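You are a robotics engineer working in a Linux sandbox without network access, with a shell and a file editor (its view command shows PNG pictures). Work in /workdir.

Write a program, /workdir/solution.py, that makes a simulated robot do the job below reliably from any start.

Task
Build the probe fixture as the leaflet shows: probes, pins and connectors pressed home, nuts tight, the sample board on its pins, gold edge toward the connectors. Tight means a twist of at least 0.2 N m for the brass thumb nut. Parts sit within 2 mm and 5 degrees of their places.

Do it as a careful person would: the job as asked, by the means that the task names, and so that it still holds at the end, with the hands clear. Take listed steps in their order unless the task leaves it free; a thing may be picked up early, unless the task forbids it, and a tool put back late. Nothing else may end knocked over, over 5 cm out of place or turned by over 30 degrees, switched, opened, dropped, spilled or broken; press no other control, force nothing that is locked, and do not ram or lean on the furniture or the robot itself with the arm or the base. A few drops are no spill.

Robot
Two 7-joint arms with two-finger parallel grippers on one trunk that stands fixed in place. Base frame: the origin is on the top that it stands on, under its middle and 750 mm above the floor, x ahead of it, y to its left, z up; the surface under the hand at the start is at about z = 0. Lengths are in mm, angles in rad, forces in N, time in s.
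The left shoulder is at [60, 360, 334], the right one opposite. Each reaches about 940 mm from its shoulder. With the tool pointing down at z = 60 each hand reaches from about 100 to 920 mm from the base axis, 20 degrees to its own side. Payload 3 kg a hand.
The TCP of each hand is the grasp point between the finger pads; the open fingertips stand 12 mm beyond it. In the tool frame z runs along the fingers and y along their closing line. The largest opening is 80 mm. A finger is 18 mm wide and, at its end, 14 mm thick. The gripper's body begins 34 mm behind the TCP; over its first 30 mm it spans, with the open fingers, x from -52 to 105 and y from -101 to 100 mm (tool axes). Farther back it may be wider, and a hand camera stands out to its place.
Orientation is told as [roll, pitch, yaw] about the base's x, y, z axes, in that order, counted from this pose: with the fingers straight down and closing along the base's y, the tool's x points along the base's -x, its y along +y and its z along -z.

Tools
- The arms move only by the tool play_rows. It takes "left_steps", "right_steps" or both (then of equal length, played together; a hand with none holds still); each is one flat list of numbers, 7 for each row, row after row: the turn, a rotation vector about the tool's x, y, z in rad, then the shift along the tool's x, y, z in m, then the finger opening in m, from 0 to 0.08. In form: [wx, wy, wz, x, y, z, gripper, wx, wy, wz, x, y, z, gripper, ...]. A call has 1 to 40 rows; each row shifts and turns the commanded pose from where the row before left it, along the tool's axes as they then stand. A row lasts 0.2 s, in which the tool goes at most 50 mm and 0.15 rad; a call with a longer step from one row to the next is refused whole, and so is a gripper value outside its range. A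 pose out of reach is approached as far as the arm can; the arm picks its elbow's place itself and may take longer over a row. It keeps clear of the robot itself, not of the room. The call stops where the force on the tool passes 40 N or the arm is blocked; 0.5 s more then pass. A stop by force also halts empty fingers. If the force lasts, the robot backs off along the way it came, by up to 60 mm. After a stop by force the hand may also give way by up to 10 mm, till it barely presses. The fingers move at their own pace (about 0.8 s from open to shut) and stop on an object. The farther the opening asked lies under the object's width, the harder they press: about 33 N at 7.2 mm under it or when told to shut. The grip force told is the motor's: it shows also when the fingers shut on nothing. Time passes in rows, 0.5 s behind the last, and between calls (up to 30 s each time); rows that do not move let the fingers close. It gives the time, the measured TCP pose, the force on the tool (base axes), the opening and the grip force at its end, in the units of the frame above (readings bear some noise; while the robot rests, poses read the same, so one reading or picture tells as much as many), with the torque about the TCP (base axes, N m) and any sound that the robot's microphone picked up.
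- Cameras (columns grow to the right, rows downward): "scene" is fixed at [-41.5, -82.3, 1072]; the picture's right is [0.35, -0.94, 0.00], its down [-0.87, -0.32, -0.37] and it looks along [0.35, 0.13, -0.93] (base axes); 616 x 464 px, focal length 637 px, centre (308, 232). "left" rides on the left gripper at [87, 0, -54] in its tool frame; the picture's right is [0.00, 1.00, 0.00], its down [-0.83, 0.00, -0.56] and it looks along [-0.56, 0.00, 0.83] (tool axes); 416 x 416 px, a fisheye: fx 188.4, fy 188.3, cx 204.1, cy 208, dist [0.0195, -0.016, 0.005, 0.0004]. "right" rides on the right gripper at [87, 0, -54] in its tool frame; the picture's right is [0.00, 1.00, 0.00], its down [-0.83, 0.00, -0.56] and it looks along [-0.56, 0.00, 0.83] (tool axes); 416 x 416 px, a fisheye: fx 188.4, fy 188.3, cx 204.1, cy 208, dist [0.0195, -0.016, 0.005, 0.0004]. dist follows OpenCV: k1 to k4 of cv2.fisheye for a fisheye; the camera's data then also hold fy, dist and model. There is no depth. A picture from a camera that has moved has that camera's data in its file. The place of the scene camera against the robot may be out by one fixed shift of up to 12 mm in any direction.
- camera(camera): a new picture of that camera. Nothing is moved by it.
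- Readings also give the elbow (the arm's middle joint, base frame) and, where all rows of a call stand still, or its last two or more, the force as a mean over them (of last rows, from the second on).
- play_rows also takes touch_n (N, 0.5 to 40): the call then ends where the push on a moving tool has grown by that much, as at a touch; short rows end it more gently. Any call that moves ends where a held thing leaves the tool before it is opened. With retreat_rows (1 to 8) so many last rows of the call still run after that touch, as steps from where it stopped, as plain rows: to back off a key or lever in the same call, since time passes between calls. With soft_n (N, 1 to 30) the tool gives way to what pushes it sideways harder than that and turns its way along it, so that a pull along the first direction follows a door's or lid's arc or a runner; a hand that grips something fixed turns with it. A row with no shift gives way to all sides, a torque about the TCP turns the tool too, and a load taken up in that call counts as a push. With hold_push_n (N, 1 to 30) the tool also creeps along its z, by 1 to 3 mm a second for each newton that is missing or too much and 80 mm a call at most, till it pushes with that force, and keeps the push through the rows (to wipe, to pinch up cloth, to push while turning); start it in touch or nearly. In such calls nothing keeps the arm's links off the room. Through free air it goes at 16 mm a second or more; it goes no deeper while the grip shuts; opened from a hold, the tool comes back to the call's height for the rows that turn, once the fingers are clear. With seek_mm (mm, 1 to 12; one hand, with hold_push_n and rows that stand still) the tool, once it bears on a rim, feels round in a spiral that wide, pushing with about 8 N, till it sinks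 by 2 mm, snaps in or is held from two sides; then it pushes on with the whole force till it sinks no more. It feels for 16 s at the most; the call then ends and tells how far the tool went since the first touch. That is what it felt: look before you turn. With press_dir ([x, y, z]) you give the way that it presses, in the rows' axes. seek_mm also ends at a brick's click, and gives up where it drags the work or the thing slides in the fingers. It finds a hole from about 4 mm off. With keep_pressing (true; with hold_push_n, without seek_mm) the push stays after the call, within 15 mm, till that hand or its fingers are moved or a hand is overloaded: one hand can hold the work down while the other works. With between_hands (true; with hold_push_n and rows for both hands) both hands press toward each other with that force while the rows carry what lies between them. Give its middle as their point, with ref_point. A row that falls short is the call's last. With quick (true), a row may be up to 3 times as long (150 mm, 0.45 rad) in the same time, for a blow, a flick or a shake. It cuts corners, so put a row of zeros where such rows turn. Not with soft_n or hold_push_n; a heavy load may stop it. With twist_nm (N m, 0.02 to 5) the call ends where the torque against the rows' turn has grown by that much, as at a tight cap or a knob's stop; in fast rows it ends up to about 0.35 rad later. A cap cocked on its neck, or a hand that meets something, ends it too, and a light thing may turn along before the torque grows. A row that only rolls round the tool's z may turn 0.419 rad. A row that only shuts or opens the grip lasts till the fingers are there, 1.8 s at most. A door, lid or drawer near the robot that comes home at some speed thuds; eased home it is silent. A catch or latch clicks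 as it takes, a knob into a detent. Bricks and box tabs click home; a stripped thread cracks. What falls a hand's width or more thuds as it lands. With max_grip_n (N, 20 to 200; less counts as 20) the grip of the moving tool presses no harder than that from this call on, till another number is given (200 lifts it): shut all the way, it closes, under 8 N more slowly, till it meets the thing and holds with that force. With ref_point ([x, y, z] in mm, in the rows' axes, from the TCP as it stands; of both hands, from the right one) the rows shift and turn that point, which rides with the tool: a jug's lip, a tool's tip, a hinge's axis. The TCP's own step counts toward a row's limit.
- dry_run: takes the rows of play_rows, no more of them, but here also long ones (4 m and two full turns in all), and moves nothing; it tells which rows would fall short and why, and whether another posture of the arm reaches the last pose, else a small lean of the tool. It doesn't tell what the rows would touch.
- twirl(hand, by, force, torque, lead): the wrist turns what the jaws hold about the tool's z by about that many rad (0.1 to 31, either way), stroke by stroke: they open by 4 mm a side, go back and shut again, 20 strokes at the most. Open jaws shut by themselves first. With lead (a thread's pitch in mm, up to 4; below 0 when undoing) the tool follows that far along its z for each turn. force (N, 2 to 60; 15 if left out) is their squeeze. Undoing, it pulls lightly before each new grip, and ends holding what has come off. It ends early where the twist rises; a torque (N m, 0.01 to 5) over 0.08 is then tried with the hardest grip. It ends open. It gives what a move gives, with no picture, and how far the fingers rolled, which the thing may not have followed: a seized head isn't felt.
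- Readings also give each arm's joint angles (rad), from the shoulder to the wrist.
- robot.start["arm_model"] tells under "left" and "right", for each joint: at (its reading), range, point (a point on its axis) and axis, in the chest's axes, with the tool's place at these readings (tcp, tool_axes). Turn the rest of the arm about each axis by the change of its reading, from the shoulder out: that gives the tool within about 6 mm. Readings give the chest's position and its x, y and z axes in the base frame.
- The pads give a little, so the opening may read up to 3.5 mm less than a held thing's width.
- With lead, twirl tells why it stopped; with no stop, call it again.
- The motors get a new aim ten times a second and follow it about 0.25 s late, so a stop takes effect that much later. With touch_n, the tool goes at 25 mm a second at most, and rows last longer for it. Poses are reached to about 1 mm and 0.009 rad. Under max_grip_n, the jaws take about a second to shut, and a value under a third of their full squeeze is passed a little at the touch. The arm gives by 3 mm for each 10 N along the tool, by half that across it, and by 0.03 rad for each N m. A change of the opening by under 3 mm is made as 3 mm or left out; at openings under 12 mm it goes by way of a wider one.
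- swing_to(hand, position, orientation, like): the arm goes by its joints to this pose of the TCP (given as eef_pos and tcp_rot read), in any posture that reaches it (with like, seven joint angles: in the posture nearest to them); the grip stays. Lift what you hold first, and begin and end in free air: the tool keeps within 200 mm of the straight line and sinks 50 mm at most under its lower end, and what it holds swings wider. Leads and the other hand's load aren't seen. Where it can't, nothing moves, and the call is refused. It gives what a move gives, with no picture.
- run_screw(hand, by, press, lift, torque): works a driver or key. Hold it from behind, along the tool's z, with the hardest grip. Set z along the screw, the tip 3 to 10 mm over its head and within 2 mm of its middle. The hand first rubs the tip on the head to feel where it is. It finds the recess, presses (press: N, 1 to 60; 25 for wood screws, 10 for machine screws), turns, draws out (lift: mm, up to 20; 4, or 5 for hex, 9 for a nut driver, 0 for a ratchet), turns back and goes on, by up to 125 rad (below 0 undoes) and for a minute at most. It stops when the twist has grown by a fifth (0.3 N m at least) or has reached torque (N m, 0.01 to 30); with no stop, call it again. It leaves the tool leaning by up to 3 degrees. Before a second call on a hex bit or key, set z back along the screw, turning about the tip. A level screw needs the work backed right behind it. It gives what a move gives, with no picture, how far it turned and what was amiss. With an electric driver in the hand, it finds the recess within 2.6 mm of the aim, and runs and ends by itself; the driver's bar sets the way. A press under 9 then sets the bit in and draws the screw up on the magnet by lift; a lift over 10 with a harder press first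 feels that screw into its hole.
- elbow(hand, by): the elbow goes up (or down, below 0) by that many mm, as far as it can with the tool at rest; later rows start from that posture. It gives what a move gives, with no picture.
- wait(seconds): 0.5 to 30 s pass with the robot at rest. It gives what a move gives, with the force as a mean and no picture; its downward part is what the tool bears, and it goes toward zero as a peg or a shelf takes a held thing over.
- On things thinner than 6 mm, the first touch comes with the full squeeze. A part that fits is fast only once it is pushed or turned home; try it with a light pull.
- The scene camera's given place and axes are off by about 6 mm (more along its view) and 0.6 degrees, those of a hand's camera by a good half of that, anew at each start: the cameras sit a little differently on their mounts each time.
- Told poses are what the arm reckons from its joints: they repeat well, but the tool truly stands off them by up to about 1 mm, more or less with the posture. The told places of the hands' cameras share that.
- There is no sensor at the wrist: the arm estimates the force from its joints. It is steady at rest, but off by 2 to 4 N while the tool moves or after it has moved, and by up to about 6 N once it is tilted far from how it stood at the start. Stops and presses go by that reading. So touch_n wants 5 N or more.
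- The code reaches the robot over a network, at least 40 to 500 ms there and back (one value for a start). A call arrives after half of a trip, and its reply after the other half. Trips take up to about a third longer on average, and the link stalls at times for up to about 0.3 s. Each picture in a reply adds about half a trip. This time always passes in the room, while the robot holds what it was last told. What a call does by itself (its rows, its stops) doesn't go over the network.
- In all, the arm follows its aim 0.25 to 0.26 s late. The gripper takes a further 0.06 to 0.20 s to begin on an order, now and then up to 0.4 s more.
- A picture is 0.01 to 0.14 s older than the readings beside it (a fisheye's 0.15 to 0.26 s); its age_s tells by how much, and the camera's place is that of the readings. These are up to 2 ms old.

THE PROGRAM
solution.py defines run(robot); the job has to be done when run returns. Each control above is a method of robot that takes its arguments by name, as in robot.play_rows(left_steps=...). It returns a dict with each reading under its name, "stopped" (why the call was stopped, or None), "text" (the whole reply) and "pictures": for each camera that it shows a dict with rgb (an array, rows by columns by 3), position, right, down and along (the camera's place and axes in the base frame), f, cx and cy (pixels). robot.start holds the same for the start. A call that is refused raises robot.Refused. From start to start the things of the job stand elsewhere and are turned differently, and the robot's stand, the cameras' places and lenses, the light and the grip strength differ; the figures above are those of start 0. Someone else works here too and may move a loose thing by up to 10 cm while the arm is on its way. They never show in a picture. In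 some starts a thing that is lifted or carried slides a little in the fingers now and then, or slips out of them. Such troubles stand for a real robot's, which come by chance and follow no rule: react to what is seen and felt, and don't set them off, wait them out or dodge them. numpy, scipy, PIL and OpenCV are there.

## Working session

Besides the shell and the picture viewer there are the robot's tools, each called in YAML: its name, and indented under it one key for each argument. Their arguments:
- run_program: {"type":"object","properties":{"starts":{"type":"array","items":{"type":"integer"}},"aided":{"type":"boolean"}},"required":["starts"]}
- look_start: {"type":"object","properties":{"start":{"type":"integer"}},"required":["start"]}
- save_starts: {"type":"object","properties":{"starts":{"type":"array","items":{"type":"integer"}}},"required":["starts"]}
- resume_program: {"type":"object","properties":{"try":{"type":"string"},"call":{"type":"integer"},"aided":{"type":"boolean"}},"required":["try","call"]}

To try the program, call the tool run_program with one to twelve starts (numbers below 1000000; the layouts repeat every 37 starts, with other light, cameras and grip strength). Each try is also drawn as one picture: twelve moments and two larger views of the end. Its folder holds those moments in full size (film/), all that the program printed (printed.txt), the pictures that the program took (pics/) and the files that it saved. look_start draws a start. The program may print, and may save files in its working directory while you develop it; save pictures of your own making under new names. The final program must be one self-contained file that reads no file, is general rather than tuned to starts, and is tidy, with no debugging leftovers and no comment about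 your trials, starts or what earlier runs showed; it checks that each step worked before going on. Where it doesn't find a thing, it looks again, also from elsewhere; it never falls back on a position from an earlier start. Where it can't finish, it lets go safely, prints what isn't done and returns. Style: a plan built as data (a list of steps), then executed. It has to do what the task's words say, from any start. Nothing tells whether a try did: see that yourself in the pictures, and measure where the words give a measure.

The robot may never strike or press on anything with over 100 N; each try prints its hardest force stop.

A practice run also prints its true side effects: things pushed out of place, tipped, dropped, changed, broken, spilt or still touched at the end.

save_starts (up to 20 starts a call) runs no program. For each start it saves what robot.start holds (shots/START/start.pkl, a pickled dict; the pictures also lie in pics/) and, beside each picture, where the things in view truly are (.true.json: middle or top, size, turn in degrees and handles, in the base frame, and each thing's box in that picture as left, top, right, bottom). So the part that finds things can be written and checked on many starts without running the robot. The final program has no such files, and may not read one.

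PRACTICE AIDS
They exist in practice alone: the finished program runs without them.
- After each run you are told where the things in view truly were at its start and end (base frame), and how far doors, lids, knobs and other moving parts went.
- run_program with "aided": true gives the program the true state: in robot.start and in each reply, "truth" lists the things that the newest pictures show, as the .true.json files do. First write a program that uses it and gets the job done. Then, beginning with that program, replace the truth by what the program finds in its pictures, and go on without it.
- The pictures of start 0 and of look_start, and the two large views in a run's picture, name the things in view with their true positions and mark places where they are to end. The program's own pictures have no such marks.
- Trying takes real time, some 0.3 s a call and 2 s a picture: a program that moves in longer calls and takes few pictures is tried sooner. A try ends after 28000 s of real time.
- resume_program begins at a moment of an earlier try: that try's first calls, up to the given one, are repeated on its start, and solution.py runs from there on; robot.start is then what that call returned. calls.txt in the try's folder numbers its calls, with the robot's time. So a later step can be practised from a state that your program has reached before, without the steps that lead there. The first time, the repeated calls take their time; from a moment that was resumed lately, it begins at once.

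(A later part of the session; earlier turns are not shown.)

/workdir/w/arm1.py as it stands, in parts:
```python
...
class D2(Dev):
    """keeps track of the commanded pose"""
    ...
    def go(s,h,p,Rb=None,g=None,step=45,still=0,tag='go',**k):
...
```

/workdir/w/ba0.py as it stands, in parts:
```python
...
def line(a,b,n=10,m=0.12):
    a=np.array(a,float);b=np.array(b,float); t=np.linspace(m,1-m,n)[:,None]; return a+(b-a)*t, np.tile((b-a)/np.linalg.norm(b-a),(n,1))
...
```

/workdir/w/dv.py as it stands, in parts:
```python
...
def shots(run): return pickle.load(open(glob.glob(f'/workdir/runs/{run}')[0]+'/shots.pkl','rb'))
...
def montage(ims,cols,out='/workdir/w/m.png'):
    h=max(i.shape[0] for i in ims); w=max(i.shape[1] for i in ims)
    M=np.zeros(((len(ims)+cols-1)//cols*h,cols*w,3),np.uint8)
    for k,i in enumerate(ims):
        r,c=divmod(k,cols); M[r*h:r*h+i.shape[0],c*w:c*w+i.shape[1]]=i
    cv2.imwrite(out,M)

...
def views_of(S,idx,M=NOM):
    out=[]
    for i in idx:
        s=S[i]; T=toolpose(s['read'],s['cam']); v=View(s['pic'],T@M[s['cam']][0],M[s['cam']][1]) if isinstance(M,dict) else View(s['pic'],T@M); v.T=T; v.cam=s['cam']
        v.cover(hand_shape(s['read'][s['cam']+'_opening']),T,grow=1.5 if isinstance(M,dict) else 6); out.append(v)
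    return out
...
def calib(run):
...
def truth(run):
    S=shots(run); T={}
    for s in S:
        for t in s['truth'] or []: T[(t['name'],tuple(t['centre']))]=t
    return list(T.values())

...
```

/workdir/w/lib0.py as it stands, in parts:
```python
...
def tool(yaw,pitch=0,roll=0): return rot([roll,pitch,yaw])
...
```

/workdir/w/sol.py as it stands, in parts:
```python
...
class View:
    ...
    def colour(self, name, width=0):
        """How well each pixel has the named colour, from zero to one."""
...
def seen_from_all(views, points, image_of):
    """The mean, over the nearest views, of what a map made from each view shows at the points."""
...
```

View /workdir/w/m.png

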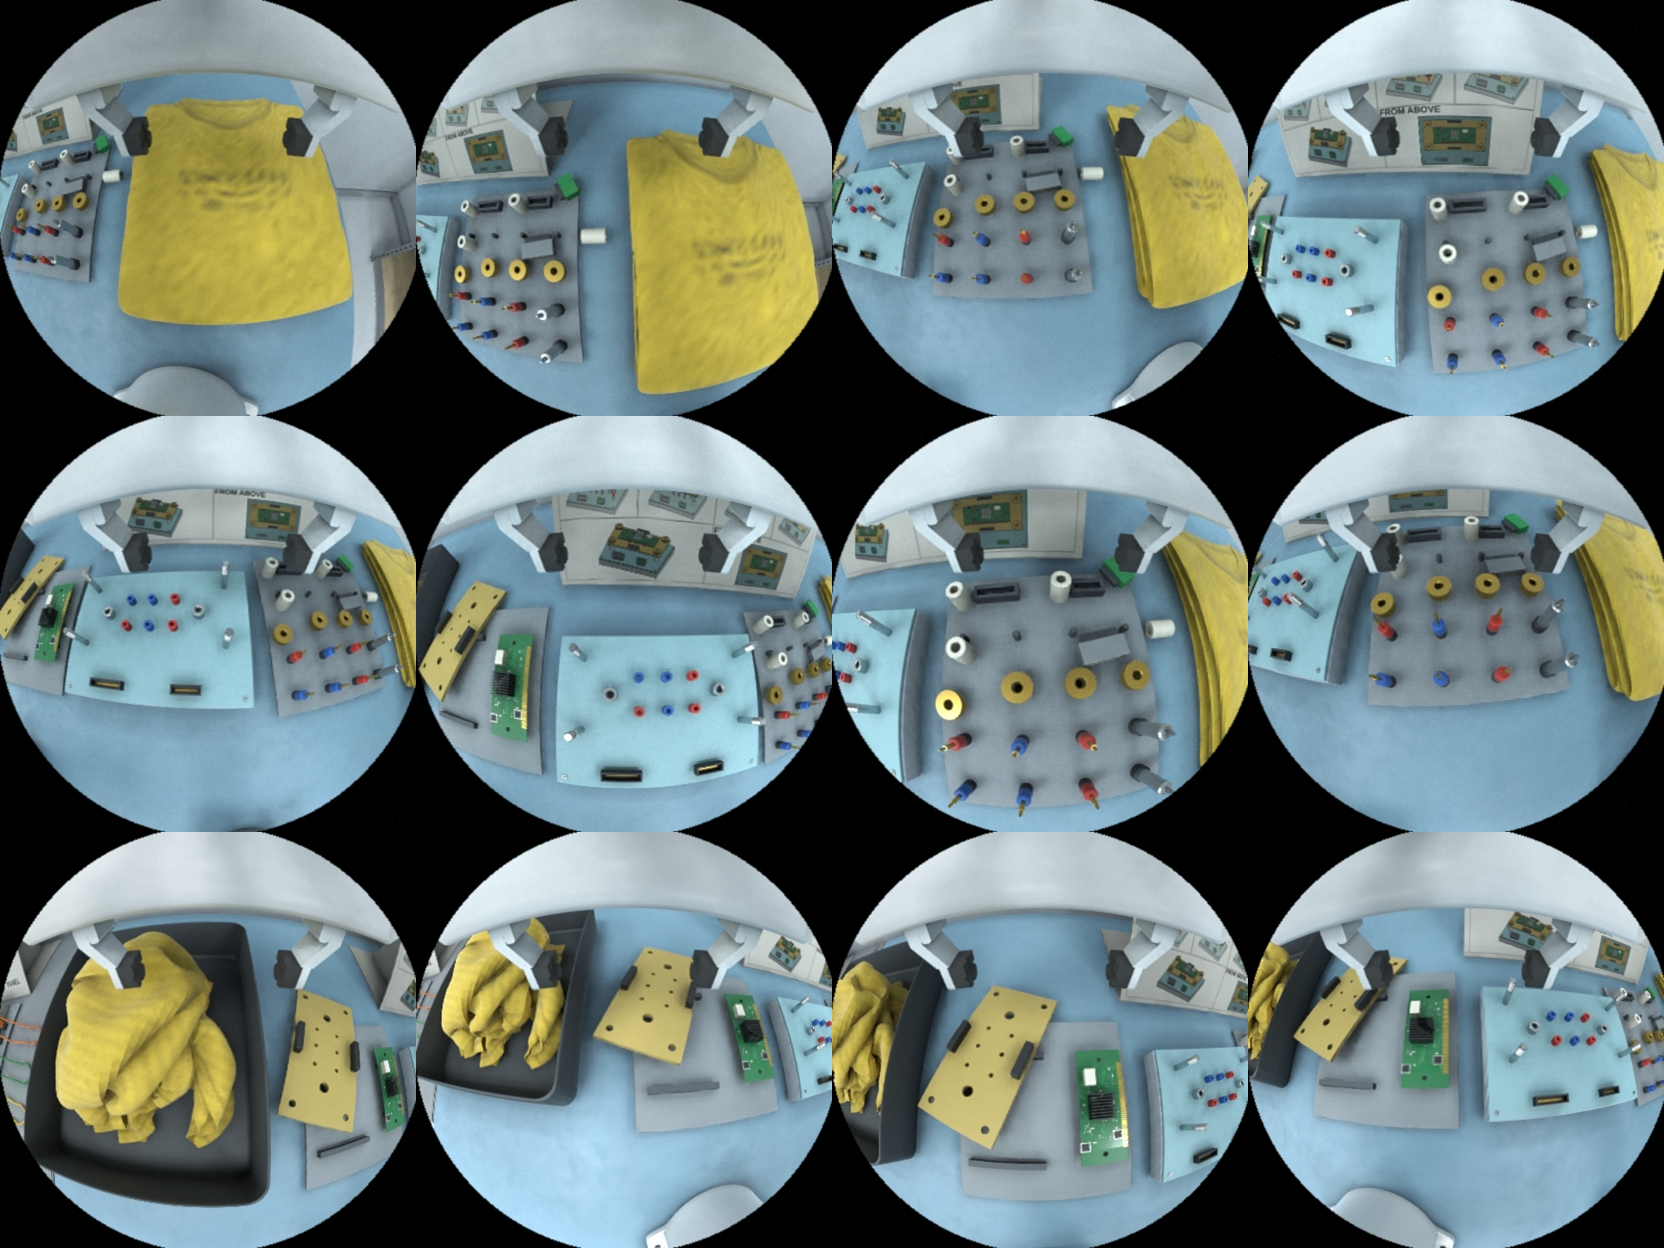

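```bash
cd /workdir; grep -n -A3 "push\|snap" runs/007_start0/log.txt | cut -c1-230 | sed -n 1,90p; cat > solution.py <<'E'
import sys; sys.path.insert(0,'/workdir/w')
from arm1 import *
def run(robot):
    d=D2(robot)
    print({k:(type(v).__name__) for k,v in robot.start.items()})
    print(robot.start['arm_model']['right'])
    d.go('right',[380,-500,340],tool(0)); d.go('left',[380,600,340],tool(0))
    def dry(h,poses):
        p0,R0=d.aim[h]; rows=[]
        for p,R in poses:
            p=np.array(p,float); rows+=list(Rot.from_matrix(R0.T@R).as_rotvec())+list(R0.T@(p-p0)/1000)+[0.05]; p0,R0=p,R
        t=time.time()
        try: r=robot.dry_run(**{h+'_steps':[float(x) for x in rows]}); print(f'{time.time()-t:.2f}',{k:v for k,v in r.items() if k not in('pictures','truth')})
        except robot.Refused as e: print('refused',e)
    dry('right',[([380,-100,160],tool(0)),([380,-100,30],tool(0))])
    dry('right',[([235,-150,160],tool(0)),([235,-150,30],tool(0))])
    dry('right',[([380,-100,160],tool(-1.5)),([380,-100,30],tool(-2.5)),([380,-100,30],tool(0))])
    dry('right',[([380,-100,160],tool(0)),([380,600,30],tool(0))])
    dry('right',[([380,0,250],tool(1.57)),([380,0,250],tool(1.57,-1.57))])
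    print(robot.wait(seconds=.5)['text'])
E
```

```text
14:push18{'seek_mm': 3} [289.9 122.4  66.2] t=23.1 p=[289.8,122.7,59.6] r=[0.002,-0.004,0.7] F=[1.3,1.2,1.9] o=9.9 g=32.9 stopped in row 5 (right hand): it sank and bears again,or is held from two sides; the commanded pose is now 
15:   | the right tool went since the first touch: [-0.1, 0.3, -5.4] | heard: snap
16-cam 2 right in [223.6  65.7 112.7] 0.172
17-grip 20 t=25.0 p=[289.8,122.7,59.5] r=[0.002,-0.004,0.7] F=[1.7,0.9,1.6] o=19.7 g=0.0 
18-go [289.8 122.7 119.6] t=26.4 p=[289.7,122.2,119.4] r=[0.004,-0.007,0.698] F=[1.5,0.5,1.3] o=19.7 g=0.1 
--
31:push18{'seek_mm': 3} [317.2 126.1  69.8] t=45.4 p=[316.8,126.4,60.3] r=[0.002,-0.009,0.703] F=[1.2,-0.7,2.1] o=9.9 g=33.0 stopped in row 5 (right hand): it sank and bears again,or is held from two sides; the commanded pose is n
32:   | the right tool went since the first touch: [-0.2, 0.1, -6.4] | heard: snap
33-cam 5 right in [250.8  69.  113.1] 0.177
34-grip 20 t=47.1 p=[316.7,126.4,60.2] r=[0.002,-0.009,0.703] F=[0.8,-0.4,1.5] o=19.7 g=0.1 
35-go [316.8 126.4 120.3] t=48.5 p=[317.6,125.3,119.8] r=[0.002,-0.009,0.702] F=[1.5,0.6,0.6] o=19.7 g=0.0 
--
48:push26{'seek_mm': 3} [264.5 102.2  81.9] t=68.2 p=[264.1,102.2,72.5] r=[-0.005,-0.004,0.702] F=[0.2,0.6,2.2] o=11.2 g=32.9 stopped in row 5 (right hand): it sank and bears again,or is held from two sides; the commanded pose is 
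49:   | the right tool went since the first touch: [-0.2, 0.3, -7.3] | heard: snap
50-cam 8 right in [197.9  45.5 125.5] 0.168
51-grip 20 t=70.4 p=[264.1,102.2,72.4] r=[-0.005,-0.004,0.702] F=[0.9,0.2,1.8] o=20.1 g=0.0 
52-go [264.1 102.2 132.5] t=71.8 p=[263.8,101.9,132.4] r=[-0.005,-0.004,0.702] F=[0.7,1.3,0.9] o=20.1 g=0.0 
--
69:push26{'seek_mm': 3} [378.5 130.9  58.6] t=105.2 p=[373.1,130.3,58.7] r=[-0.002,0.0,0.646] F=[5.3,2.0,7.9] o=0.0 g=24.7 
70-   | the right tool went since the first touch: [-5.4, -0.6, 0.0]
71-cam 11 right in [303.9  77.6 112.1] 0.155
72-grip 20 t=107.3 p=[373.5,130.0,58.7] r=[-0.003,0.0,0.646] F=[2.0,0.3,1.8] o=20.1 g=0.1 stopped in row 1 (right hand): the force on the tool passed its limit at 40 N (the readings are from after the stop); the commanded pose is 
--
97:push26{'seek_mm': 3} [353.8 201.4  70. ] t=128.7 p=[353.5,201.3,62.1] r=[0.002,-0.005,0.138] F=[1.5,2.4,3.9] o=12.2 g=32.9 stopped in row 5 (right hand): it sank and bears again,or is held from two sides; the commanded pose is 
98:   | the right tool went since the first touch: [-0.7, -0.2, -7.2] | heard: snap | stops so far: 1, the hardest at 40 N
99-cam 14 right in [267.5 188.1 115.2] 0.183
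100-grip 24 t=130.4 p=[353.5,201.2,62.0] r=[0.002,-0.005,0.138] F=[1.7,1.8,2.7] o=24.1 g=0.0 
101-   | stops so far: 1, the hardest at 40 N
--
125:push26{'seek_mm': 3} [264.1 189.   68.3] t=153.1 p=[263.9,189.0,62.0] r=[0.0,0.0,0.138] F=[3.4,1.0,2.9] o=12.2 g=33.1 stopped in row 5 (right hand): it sank and bears again,or is held from two sides; the commanded pose is now 
126:   | the right tool went since the first touch: [0.2, 0.1, -6.2] | heard: snap | stops so far: 1, the hardest at 40 N
127-cam 17 right in [178.4 175.9 115.5] 0.179
128-grip 24 t=154.8 p=[263.9,188.9,61.9] r=[0.0,0.0,0.138] F=[3.6,0.8,2.5] o=24.1 g=0.0 
129-   | stops so far: 1, the hardest at 40 N
--
179:push8{'seek_mm': 3} [229.5 135.  108.2] t=201.6 p=[229.3,134.9,64.5] r=[0.004,-0.005,0.698] F=[2.7,1.3,1.4] o=16.0 g=33.1 stopped in row 5 (right hand): it sank and bears again,or is held from two sides; the commanded pose is 
180-   | the right tool went since the first touch: [-0.5, -0.6, 0.0] | stops so far: 1, the hardest at 40 N
181-cam 23 right in [163.   77.9 117.5] 0.16
182-grip 26 t=203.3 p=[229.2,134.9,64.4] r=[0.003,-0.005,0.7] F=[2.1,-0.3,1.1] o=26.2 g=0.1 
--
233:push8{'seek_mm': 3} [401.6 158.  109.2] t=253.1 p=[399.9,160.6,64.4] r=[-0.007,0.002,0.691] F=[3.5,-1.9,3.4] o=16.7 g=33.1 stopped in row 5 (right hand): it sank and bears again,or is held from two sides; the commanded pose is
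234-   | the right tool went since the first touch: [-0.8, 1.0, 0.0] | stops so far: 1, the hardest at 40 N
235-cam 29 right in [333.5 104.9 117.8] 0.172
236-grip 26 t=255.6 p=[399.8,161.7,63.1] r=[-0.007,0.002,0.691] F=[2.1,-0.6,2.1] o=25.8 g=0.0 
```

run_program:
  starts: [0]
  aided: true

```text
start 0: the program ran to its end; ended at 8 s after 8 calls; force stops 0; side effects: none; picture: runs/015_start0/film.png
truly, at the start (base frame, mm): fixture base middle [316.0, 130.0, 40.0], turned -172.0 degrees; white spacer middle [412.0, -135.0, 22.0], turned 73.0 degrees; white spacer middle [377.0, -108.0, 22.0], turned -92.0 degrees; white spacer middle [375.0, -158.0, 22.0], turned -92.0 degrees; white spacer middle [398.0, -227.0, 22.0], turned -39.0 degrees; guide plate middle [403.0, 441.0, 25.0], turned -176.0 degrees; green sample board middle [332.0, 311.0, 28.0], turned 6.0 degrees; red probe middle [237.0, -153.0, 32.0], turned -92.0 degrees; blue probe middle [240.0, -53.0, 32.0], turned -92.0 degrees; red probe middle [283.0, -155.0, 32.0], turned -92.0 degrees; blue probe middle [239.0, -103.0, 32.0], turned -92.0 degrees; blue probe middle [285.0, -105.0, 32.0], turned -92.0 degrees; red probe middle [286.0, -55.0, 32.0], turned -92.0 degrees; locating pin middle [235.0, -203.0, 38.0], turned -92.0 degrees; locating pin middle [281.0, -205.0, 38.0], turned -92.0 degrees; grey connector middle [423.0, -89.0, 25.0], turned -92.0 degrees
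truly, at the end (base frame, mm): fixture base middle [316.0, 130.0, 40.0], turned -172.0 degrees; white spacer middle [412.0, -135.0, 22.0], turned 73.0 degrees; white spacer middle [377.0, -108.0, 22.0], turned -92.0 degrees; white spacer middle [375.0, -158.0, 22.0], turned -92.0 degrees; white spacer middle [398.0, -227.0, 22.0], turned -39.0 degrees; guide plate middle [403.0, 441.0, 25.0], turned -176.0 degrees; green sample board middle [332.0, 311.0, 28.0], turned 6.0 degrees; red probe middle [237.0, -153.0, 32.0], turned -92.0 degrees; blue probe middle [240.0, -53.0, 32.0], turned -92.0 degrees; red probe middle [283.0, -155.0, 32.0], turned -92.0 degrees; blue probe middle [239.0, -103.0, 32.0], turned -92.0 degrees; blue probe middle [285.0, -105.0, 32.0], turned -92.0 degrees; red probe middle [286.0, -55.0, 32.0], turned -92.0 degrees; locating pin middle [235.0, -203.0, 38.0], turned -92.0 degrees; locating pin middle [281.0, -205.0, 38.0], turned -92.0 degrees; grey connector middle [423.0, -89.0, 25.0], turned -92.0 degrees
model': 'dict'}
{'at': [-0.1398, -0.12933, 0.00716, 2.44416, 0.0007, 0.82694, -0.13195], 'range': [[-2.86234, 2.86234], [-1.72788, 1.72788], [-2.86234, 2.86234], [0.10472, 3.03687], [-2.86234, 2.86234], [-0.57596, 3.12414], [-3.64774, 2.07694]], 'point': [[60.0, -360.0, 0.0], [60.0, -360.0, 0.0], [19.6, -354.3, 313.4], [100.7, -365.1, 324.0], [436.1, -410.1, 124.7], [436.1, -410.1, 124.7], [523.3, -421.9, 17.7]], 'axis': [[0.0, 0.0, 1.0], [0.1394, 0.9902, 0.0], [-0.1277, 0.018, 0.9916], [0.1324, 0.9912, -0.0009], [0.7292, -0.098, -0.6772], [0.1329, 0.9911, -0.0003], [-0.0002, -0.0003, -1.0]], 'slides': [False, False, False, False, False, False, False], 'tcp': [523.3, -421.9, -82.3], 'tool_axes': [[-1.0, 0.0014, 0.0002], [0.0014, 1.0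, -0.0003], [-0.0002, -0.0003, -1.0]]}
0.33 {'stopped': None, 'text': 'every row is in reach', 'every row is in reach': ''}
1.03 {'stopped': None, 'text': 'every row is in reach', 'every row is in reach': ''}
1.00 {'stopped': None, 'text': "right hand would fall short: row 2, 3 (row 2: the arm would meet the robot's body; short by 26.0 mm and 0.192 rad; another posture of the arm reaches the last pose)", 'right hand would fall short': "row 2, 3 (row 2: the arm would meet the robot's body; short by 26.0 mm and 0.192 rad; another posture of the arm reaches the last pose)"}
1.09 {'stopped': None, 'text': 'right hand would fall short: row 2 (row 2: the arm is stretched; short by 224.0 mm and 0.0 rad; no clear posture reaches the last pose from here)', 'right hand would fall short': 'row 2 (row 2: the arm is stretched; short by 224.0 mm and 0.0 rad; no clear posture reaches the last pose from here)'}
0.37 {'stopped': None, 'text': 'every row is in reach', 'every row is in reach': ''}
clock: 7.7
left_eef_pos: [380.4, 600.1, 340.2]
left_tcp_rot: [0.0, 0.0, 0.0]
left_wrist_force: [-0.4, -0.2, -1.1]
left_mean force: [-0.25, -0.34, -1.04]
left_moment: [0.03, -0.07, -0.01]
left_opening: 79.9
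left_grip_force: 0.1
left_joint angles: [-0.161, -0.508, -0.442, 2.51, -0.236, 1.11, -0.447]
left_elbow: [-32.8, 381.1, 646.1]
right_eef_pos: [380.2, -500.0, 340.0]
right_tcp_rot: [0.0, 0.0, -0.002]
right_wrist_force: [1.5, 1.8, 0.3]
right_mean force: [1.47, 1.74, 0.35]
right_moment: [-0.17, 0.11, -0.13]
right_opening: 79.9
right_grip_force: 0.2
right_joint angles: [-0.262, -0.641, -0.136, 2.648, -0.089, 1.131, -0.332]
right_elbow: [-62.1, -338.9, 635.9]
chest position: [-0.0, 0.2, 334.1]
chest axes: [[1.0, 0.0, 0.0], [0.0, 1.0, 0.0], [0.0, 0.0, 1.0]]
```

```bash
cd /workdir
cd w; cat > t20.py <<'E'
from dv import *
ims=[cv2.resize(cv2.imread(f'/workdir/shots/{i}/pics/000_scene.png'),(246,185),interpolation=cv2.INTER_AREA) for i in range(37)]
montage(ims,7)
E
python3 t20.py; cat > t21.py <<'E'
from dv import *
ims=[]
for run in ['013_start9','013_start17','013_start20','013_start26']:
    S=shots(run); M=calib(run); V=views_of(S,[0,1,2,3,4,5,8,9,10,11,12,13,14],M)
    xs,ys=np.arange(560,90,-2.),np.arange(740,-620,-2.)
    P=np.array(list(product(xs,ys,[9.])))
    im=np.dstack([seen_from_all(V,P,lambda v:np.ascontiguousarray(v.rgb[...,c]/v.white[c]*200)).reshape(len(xs),-1) for c in (2,1,0)])
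    f=lambda n:seen_from_all(V,P,lambda v:v.colour(n)).reshape(len(xs),-1)
    ims+=[np.uint8(np.clip(im,0,255)),np.uint8(np.dstack([f('grey'),f('cloth'),f('black')])*255)]
montage(ims,2,'/workdir/w/m2.png')
E
python3 t21.py
```

```text
(no output)
```

View /workdir/w/m.png

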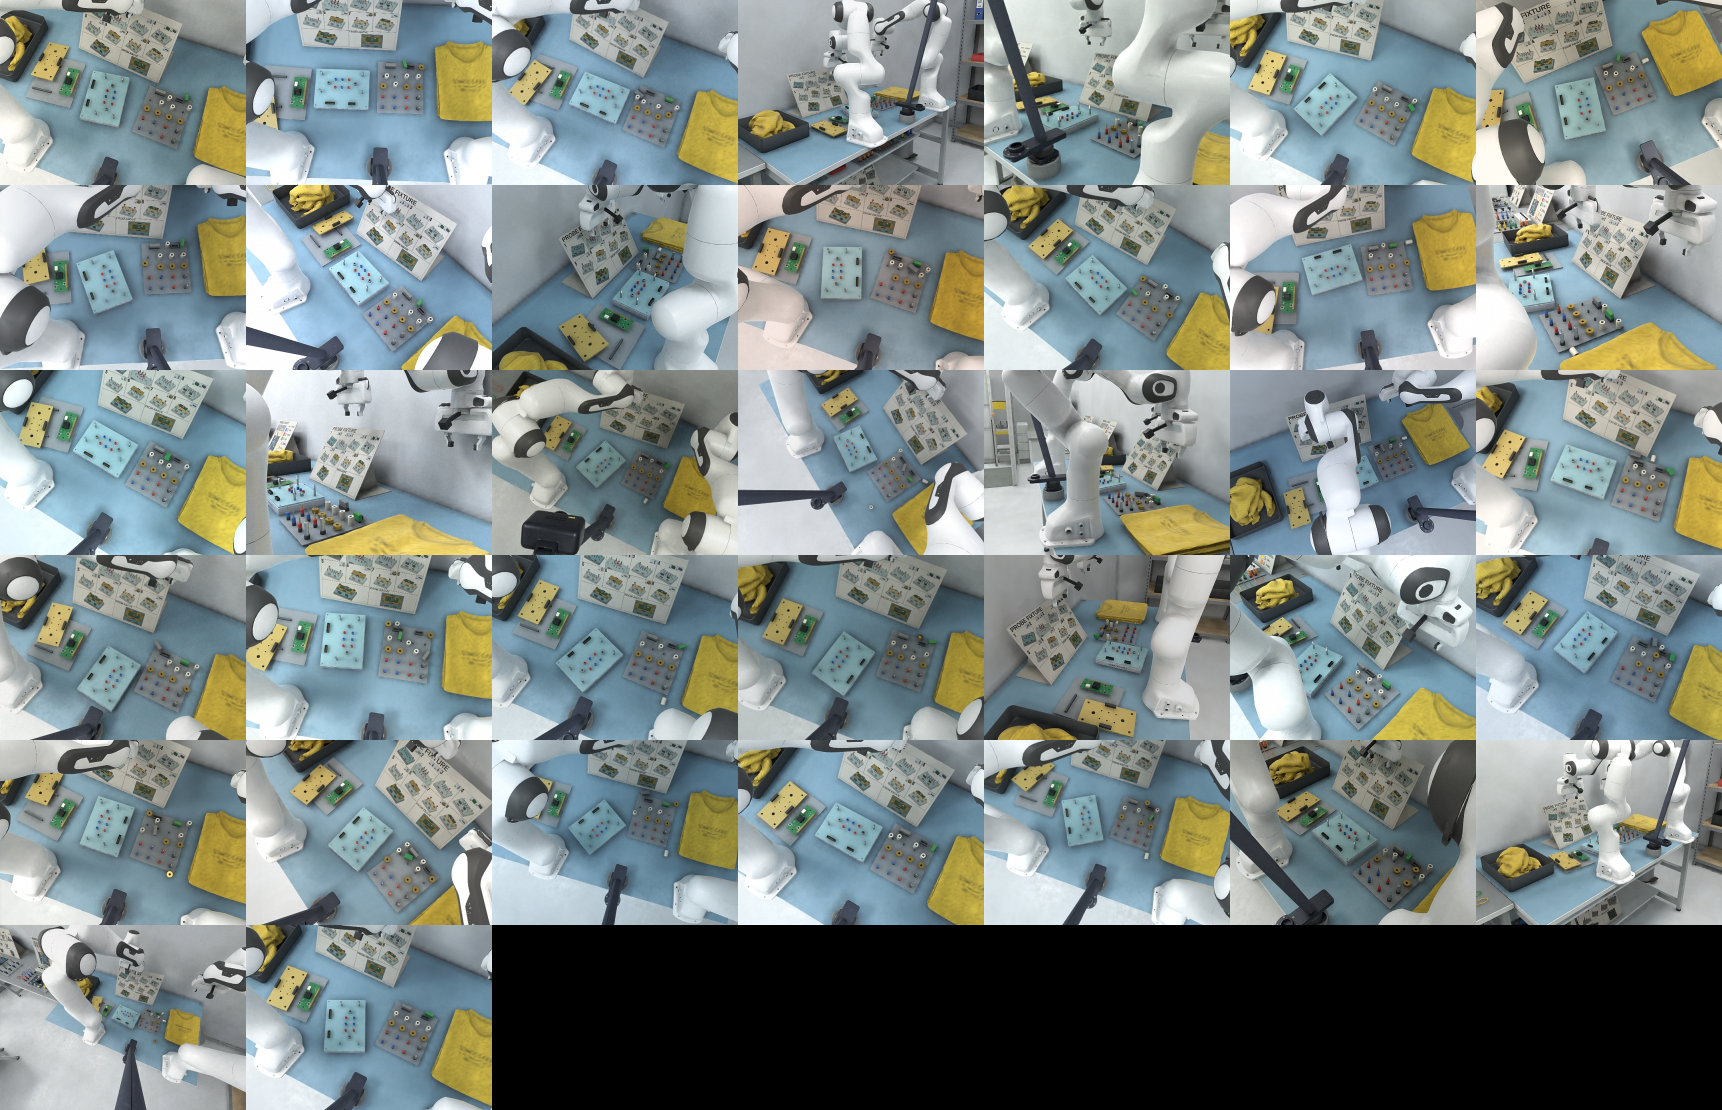

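View /workdir/w/m2.png

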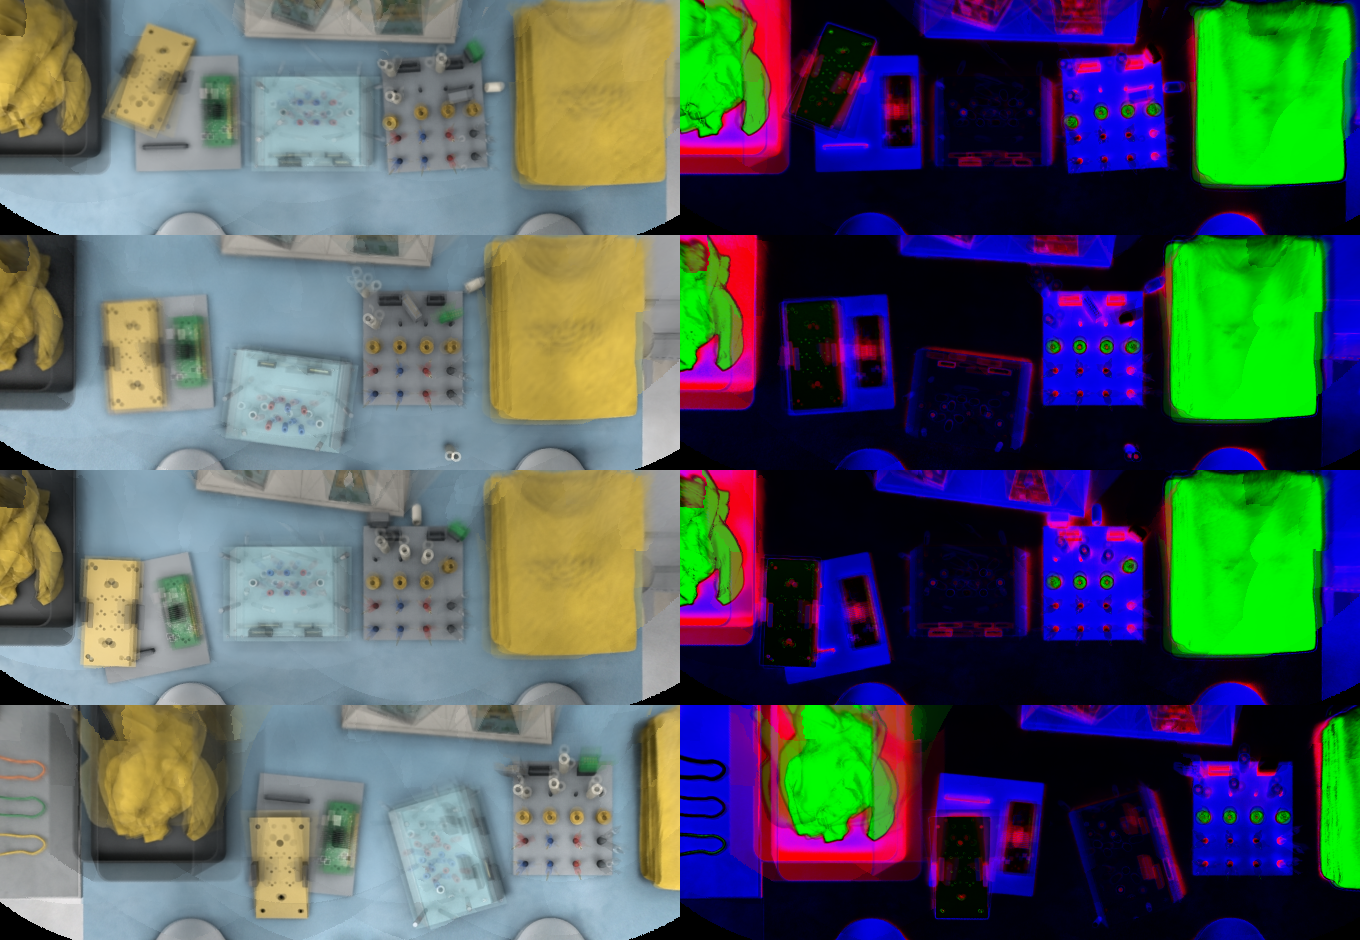

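```bash
cd /workdir/w; cat > t21.py <<'E'
from dv import *
ims=[]
for run,idx,yc,z in [('013_start9',[8,9,3],-130,7.),('013_start9',[8,9,3],-130,19.),('013_start20',[8,9,3],-80,7.),('013_start28',[8,9,3],-80,7.)]:
    S=shots(run); M=calib(run); V=views_of(S,idx,M)
    xs,ys=np.arange(470,195,-.4),np.arange(yc+130,yc-130,-.4)
    P=np.array(list(product(xs,ys,[z])))
    im=np.dstack([seen_from_all(V,P,lambda v:np.ascontiguousarray(v.rgb[...,c]/v.white[c]*260)).reshape(len(xs),-1) for c in (2,1,0)])
    im=np.uint8(np.clip(im,0,255)).copy()
    for x in range(200,470,20): cv2.putText(im,str(x),(0,int((470-x)/.4)+4),0,.35,(0,0,255)); cv2.line(im,(25,int((470-x)/.4)),(35,int((470-x)/.4)),(0,0,255))
    for y in range(-120,130,20): cv2.putText(im,str(y),(int((130-y)/.4)-10,10),0,.35,(0,0,255)); cv2.line(im,(int((130-y)/.4),12),(int((130-y)/.4),22),(0,0,255))
    ims+=[im]
    print([(t['name'][:3],t['centre']) for t in truth(run) if 'probe' in t['name'] or 'pin' in t['name']])
montage(ims,2,'/workdir/w/m2.png')
E
python3 t21.py
```

```text
[('red', [245.0, -158.0, 32.0]), ('blu', [239.0, -58.0, 32.0]), ('red', [291.0, -155.0, 32.0]), ('blu', [242.0, -108.0, 32.0]), ('blu', [288.0, -105.0, 32.0]), ('red', [285.0, -55.0, 32.0]), ('loc', [248.0, -208.0, 38.0]), ('loc', [294.0, -205.0, 38.0])]
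[('red', [245.0, -158.0, 32.0]), ('blu', [239.0, -58.0, 32.0]), ('red', [291.0, -155.0, 32.0]), ('blu', [242.0, -108.0, 32.0]), ('blu', [288.0, -105.0, 32.0]), ('red', [285.0, -55.0, 32.0]), ('loc', [248.0, -208.0, 38.0]), ('loc', [294.0, -205.0, 38.0])]
[('red', [243.0, -110.0, 32.0]), ('blu', [243.0, -10.0, 32.0]), ('red', [289.0, -110.0, 32.0]), ('blu', [243.0, -60.0, 32.0]), ('blu', [289.0, -60.0, 32.0]), ('red', [289.0, -10.0, 32.0]), ('loc', [243.0, -160.0, 38.0]), ('loc', [289.0, -160.0, 38.0])]
[('red', [243.0, -110.0, 32.0]), ('blu', [243.0, -10.0, 32.0]), ('red', [289.0, -110.0, 32.0]), ('blu', [243.0, -60.0, 32.0]), ('blu', [289.0, -60.0, 32.0]), ('red', [289.0, -10.0, 32.0]), ('loc', [243.0, -160.0, 38.0]), ('loc', [289.0, -160.0, 38.0])]
```

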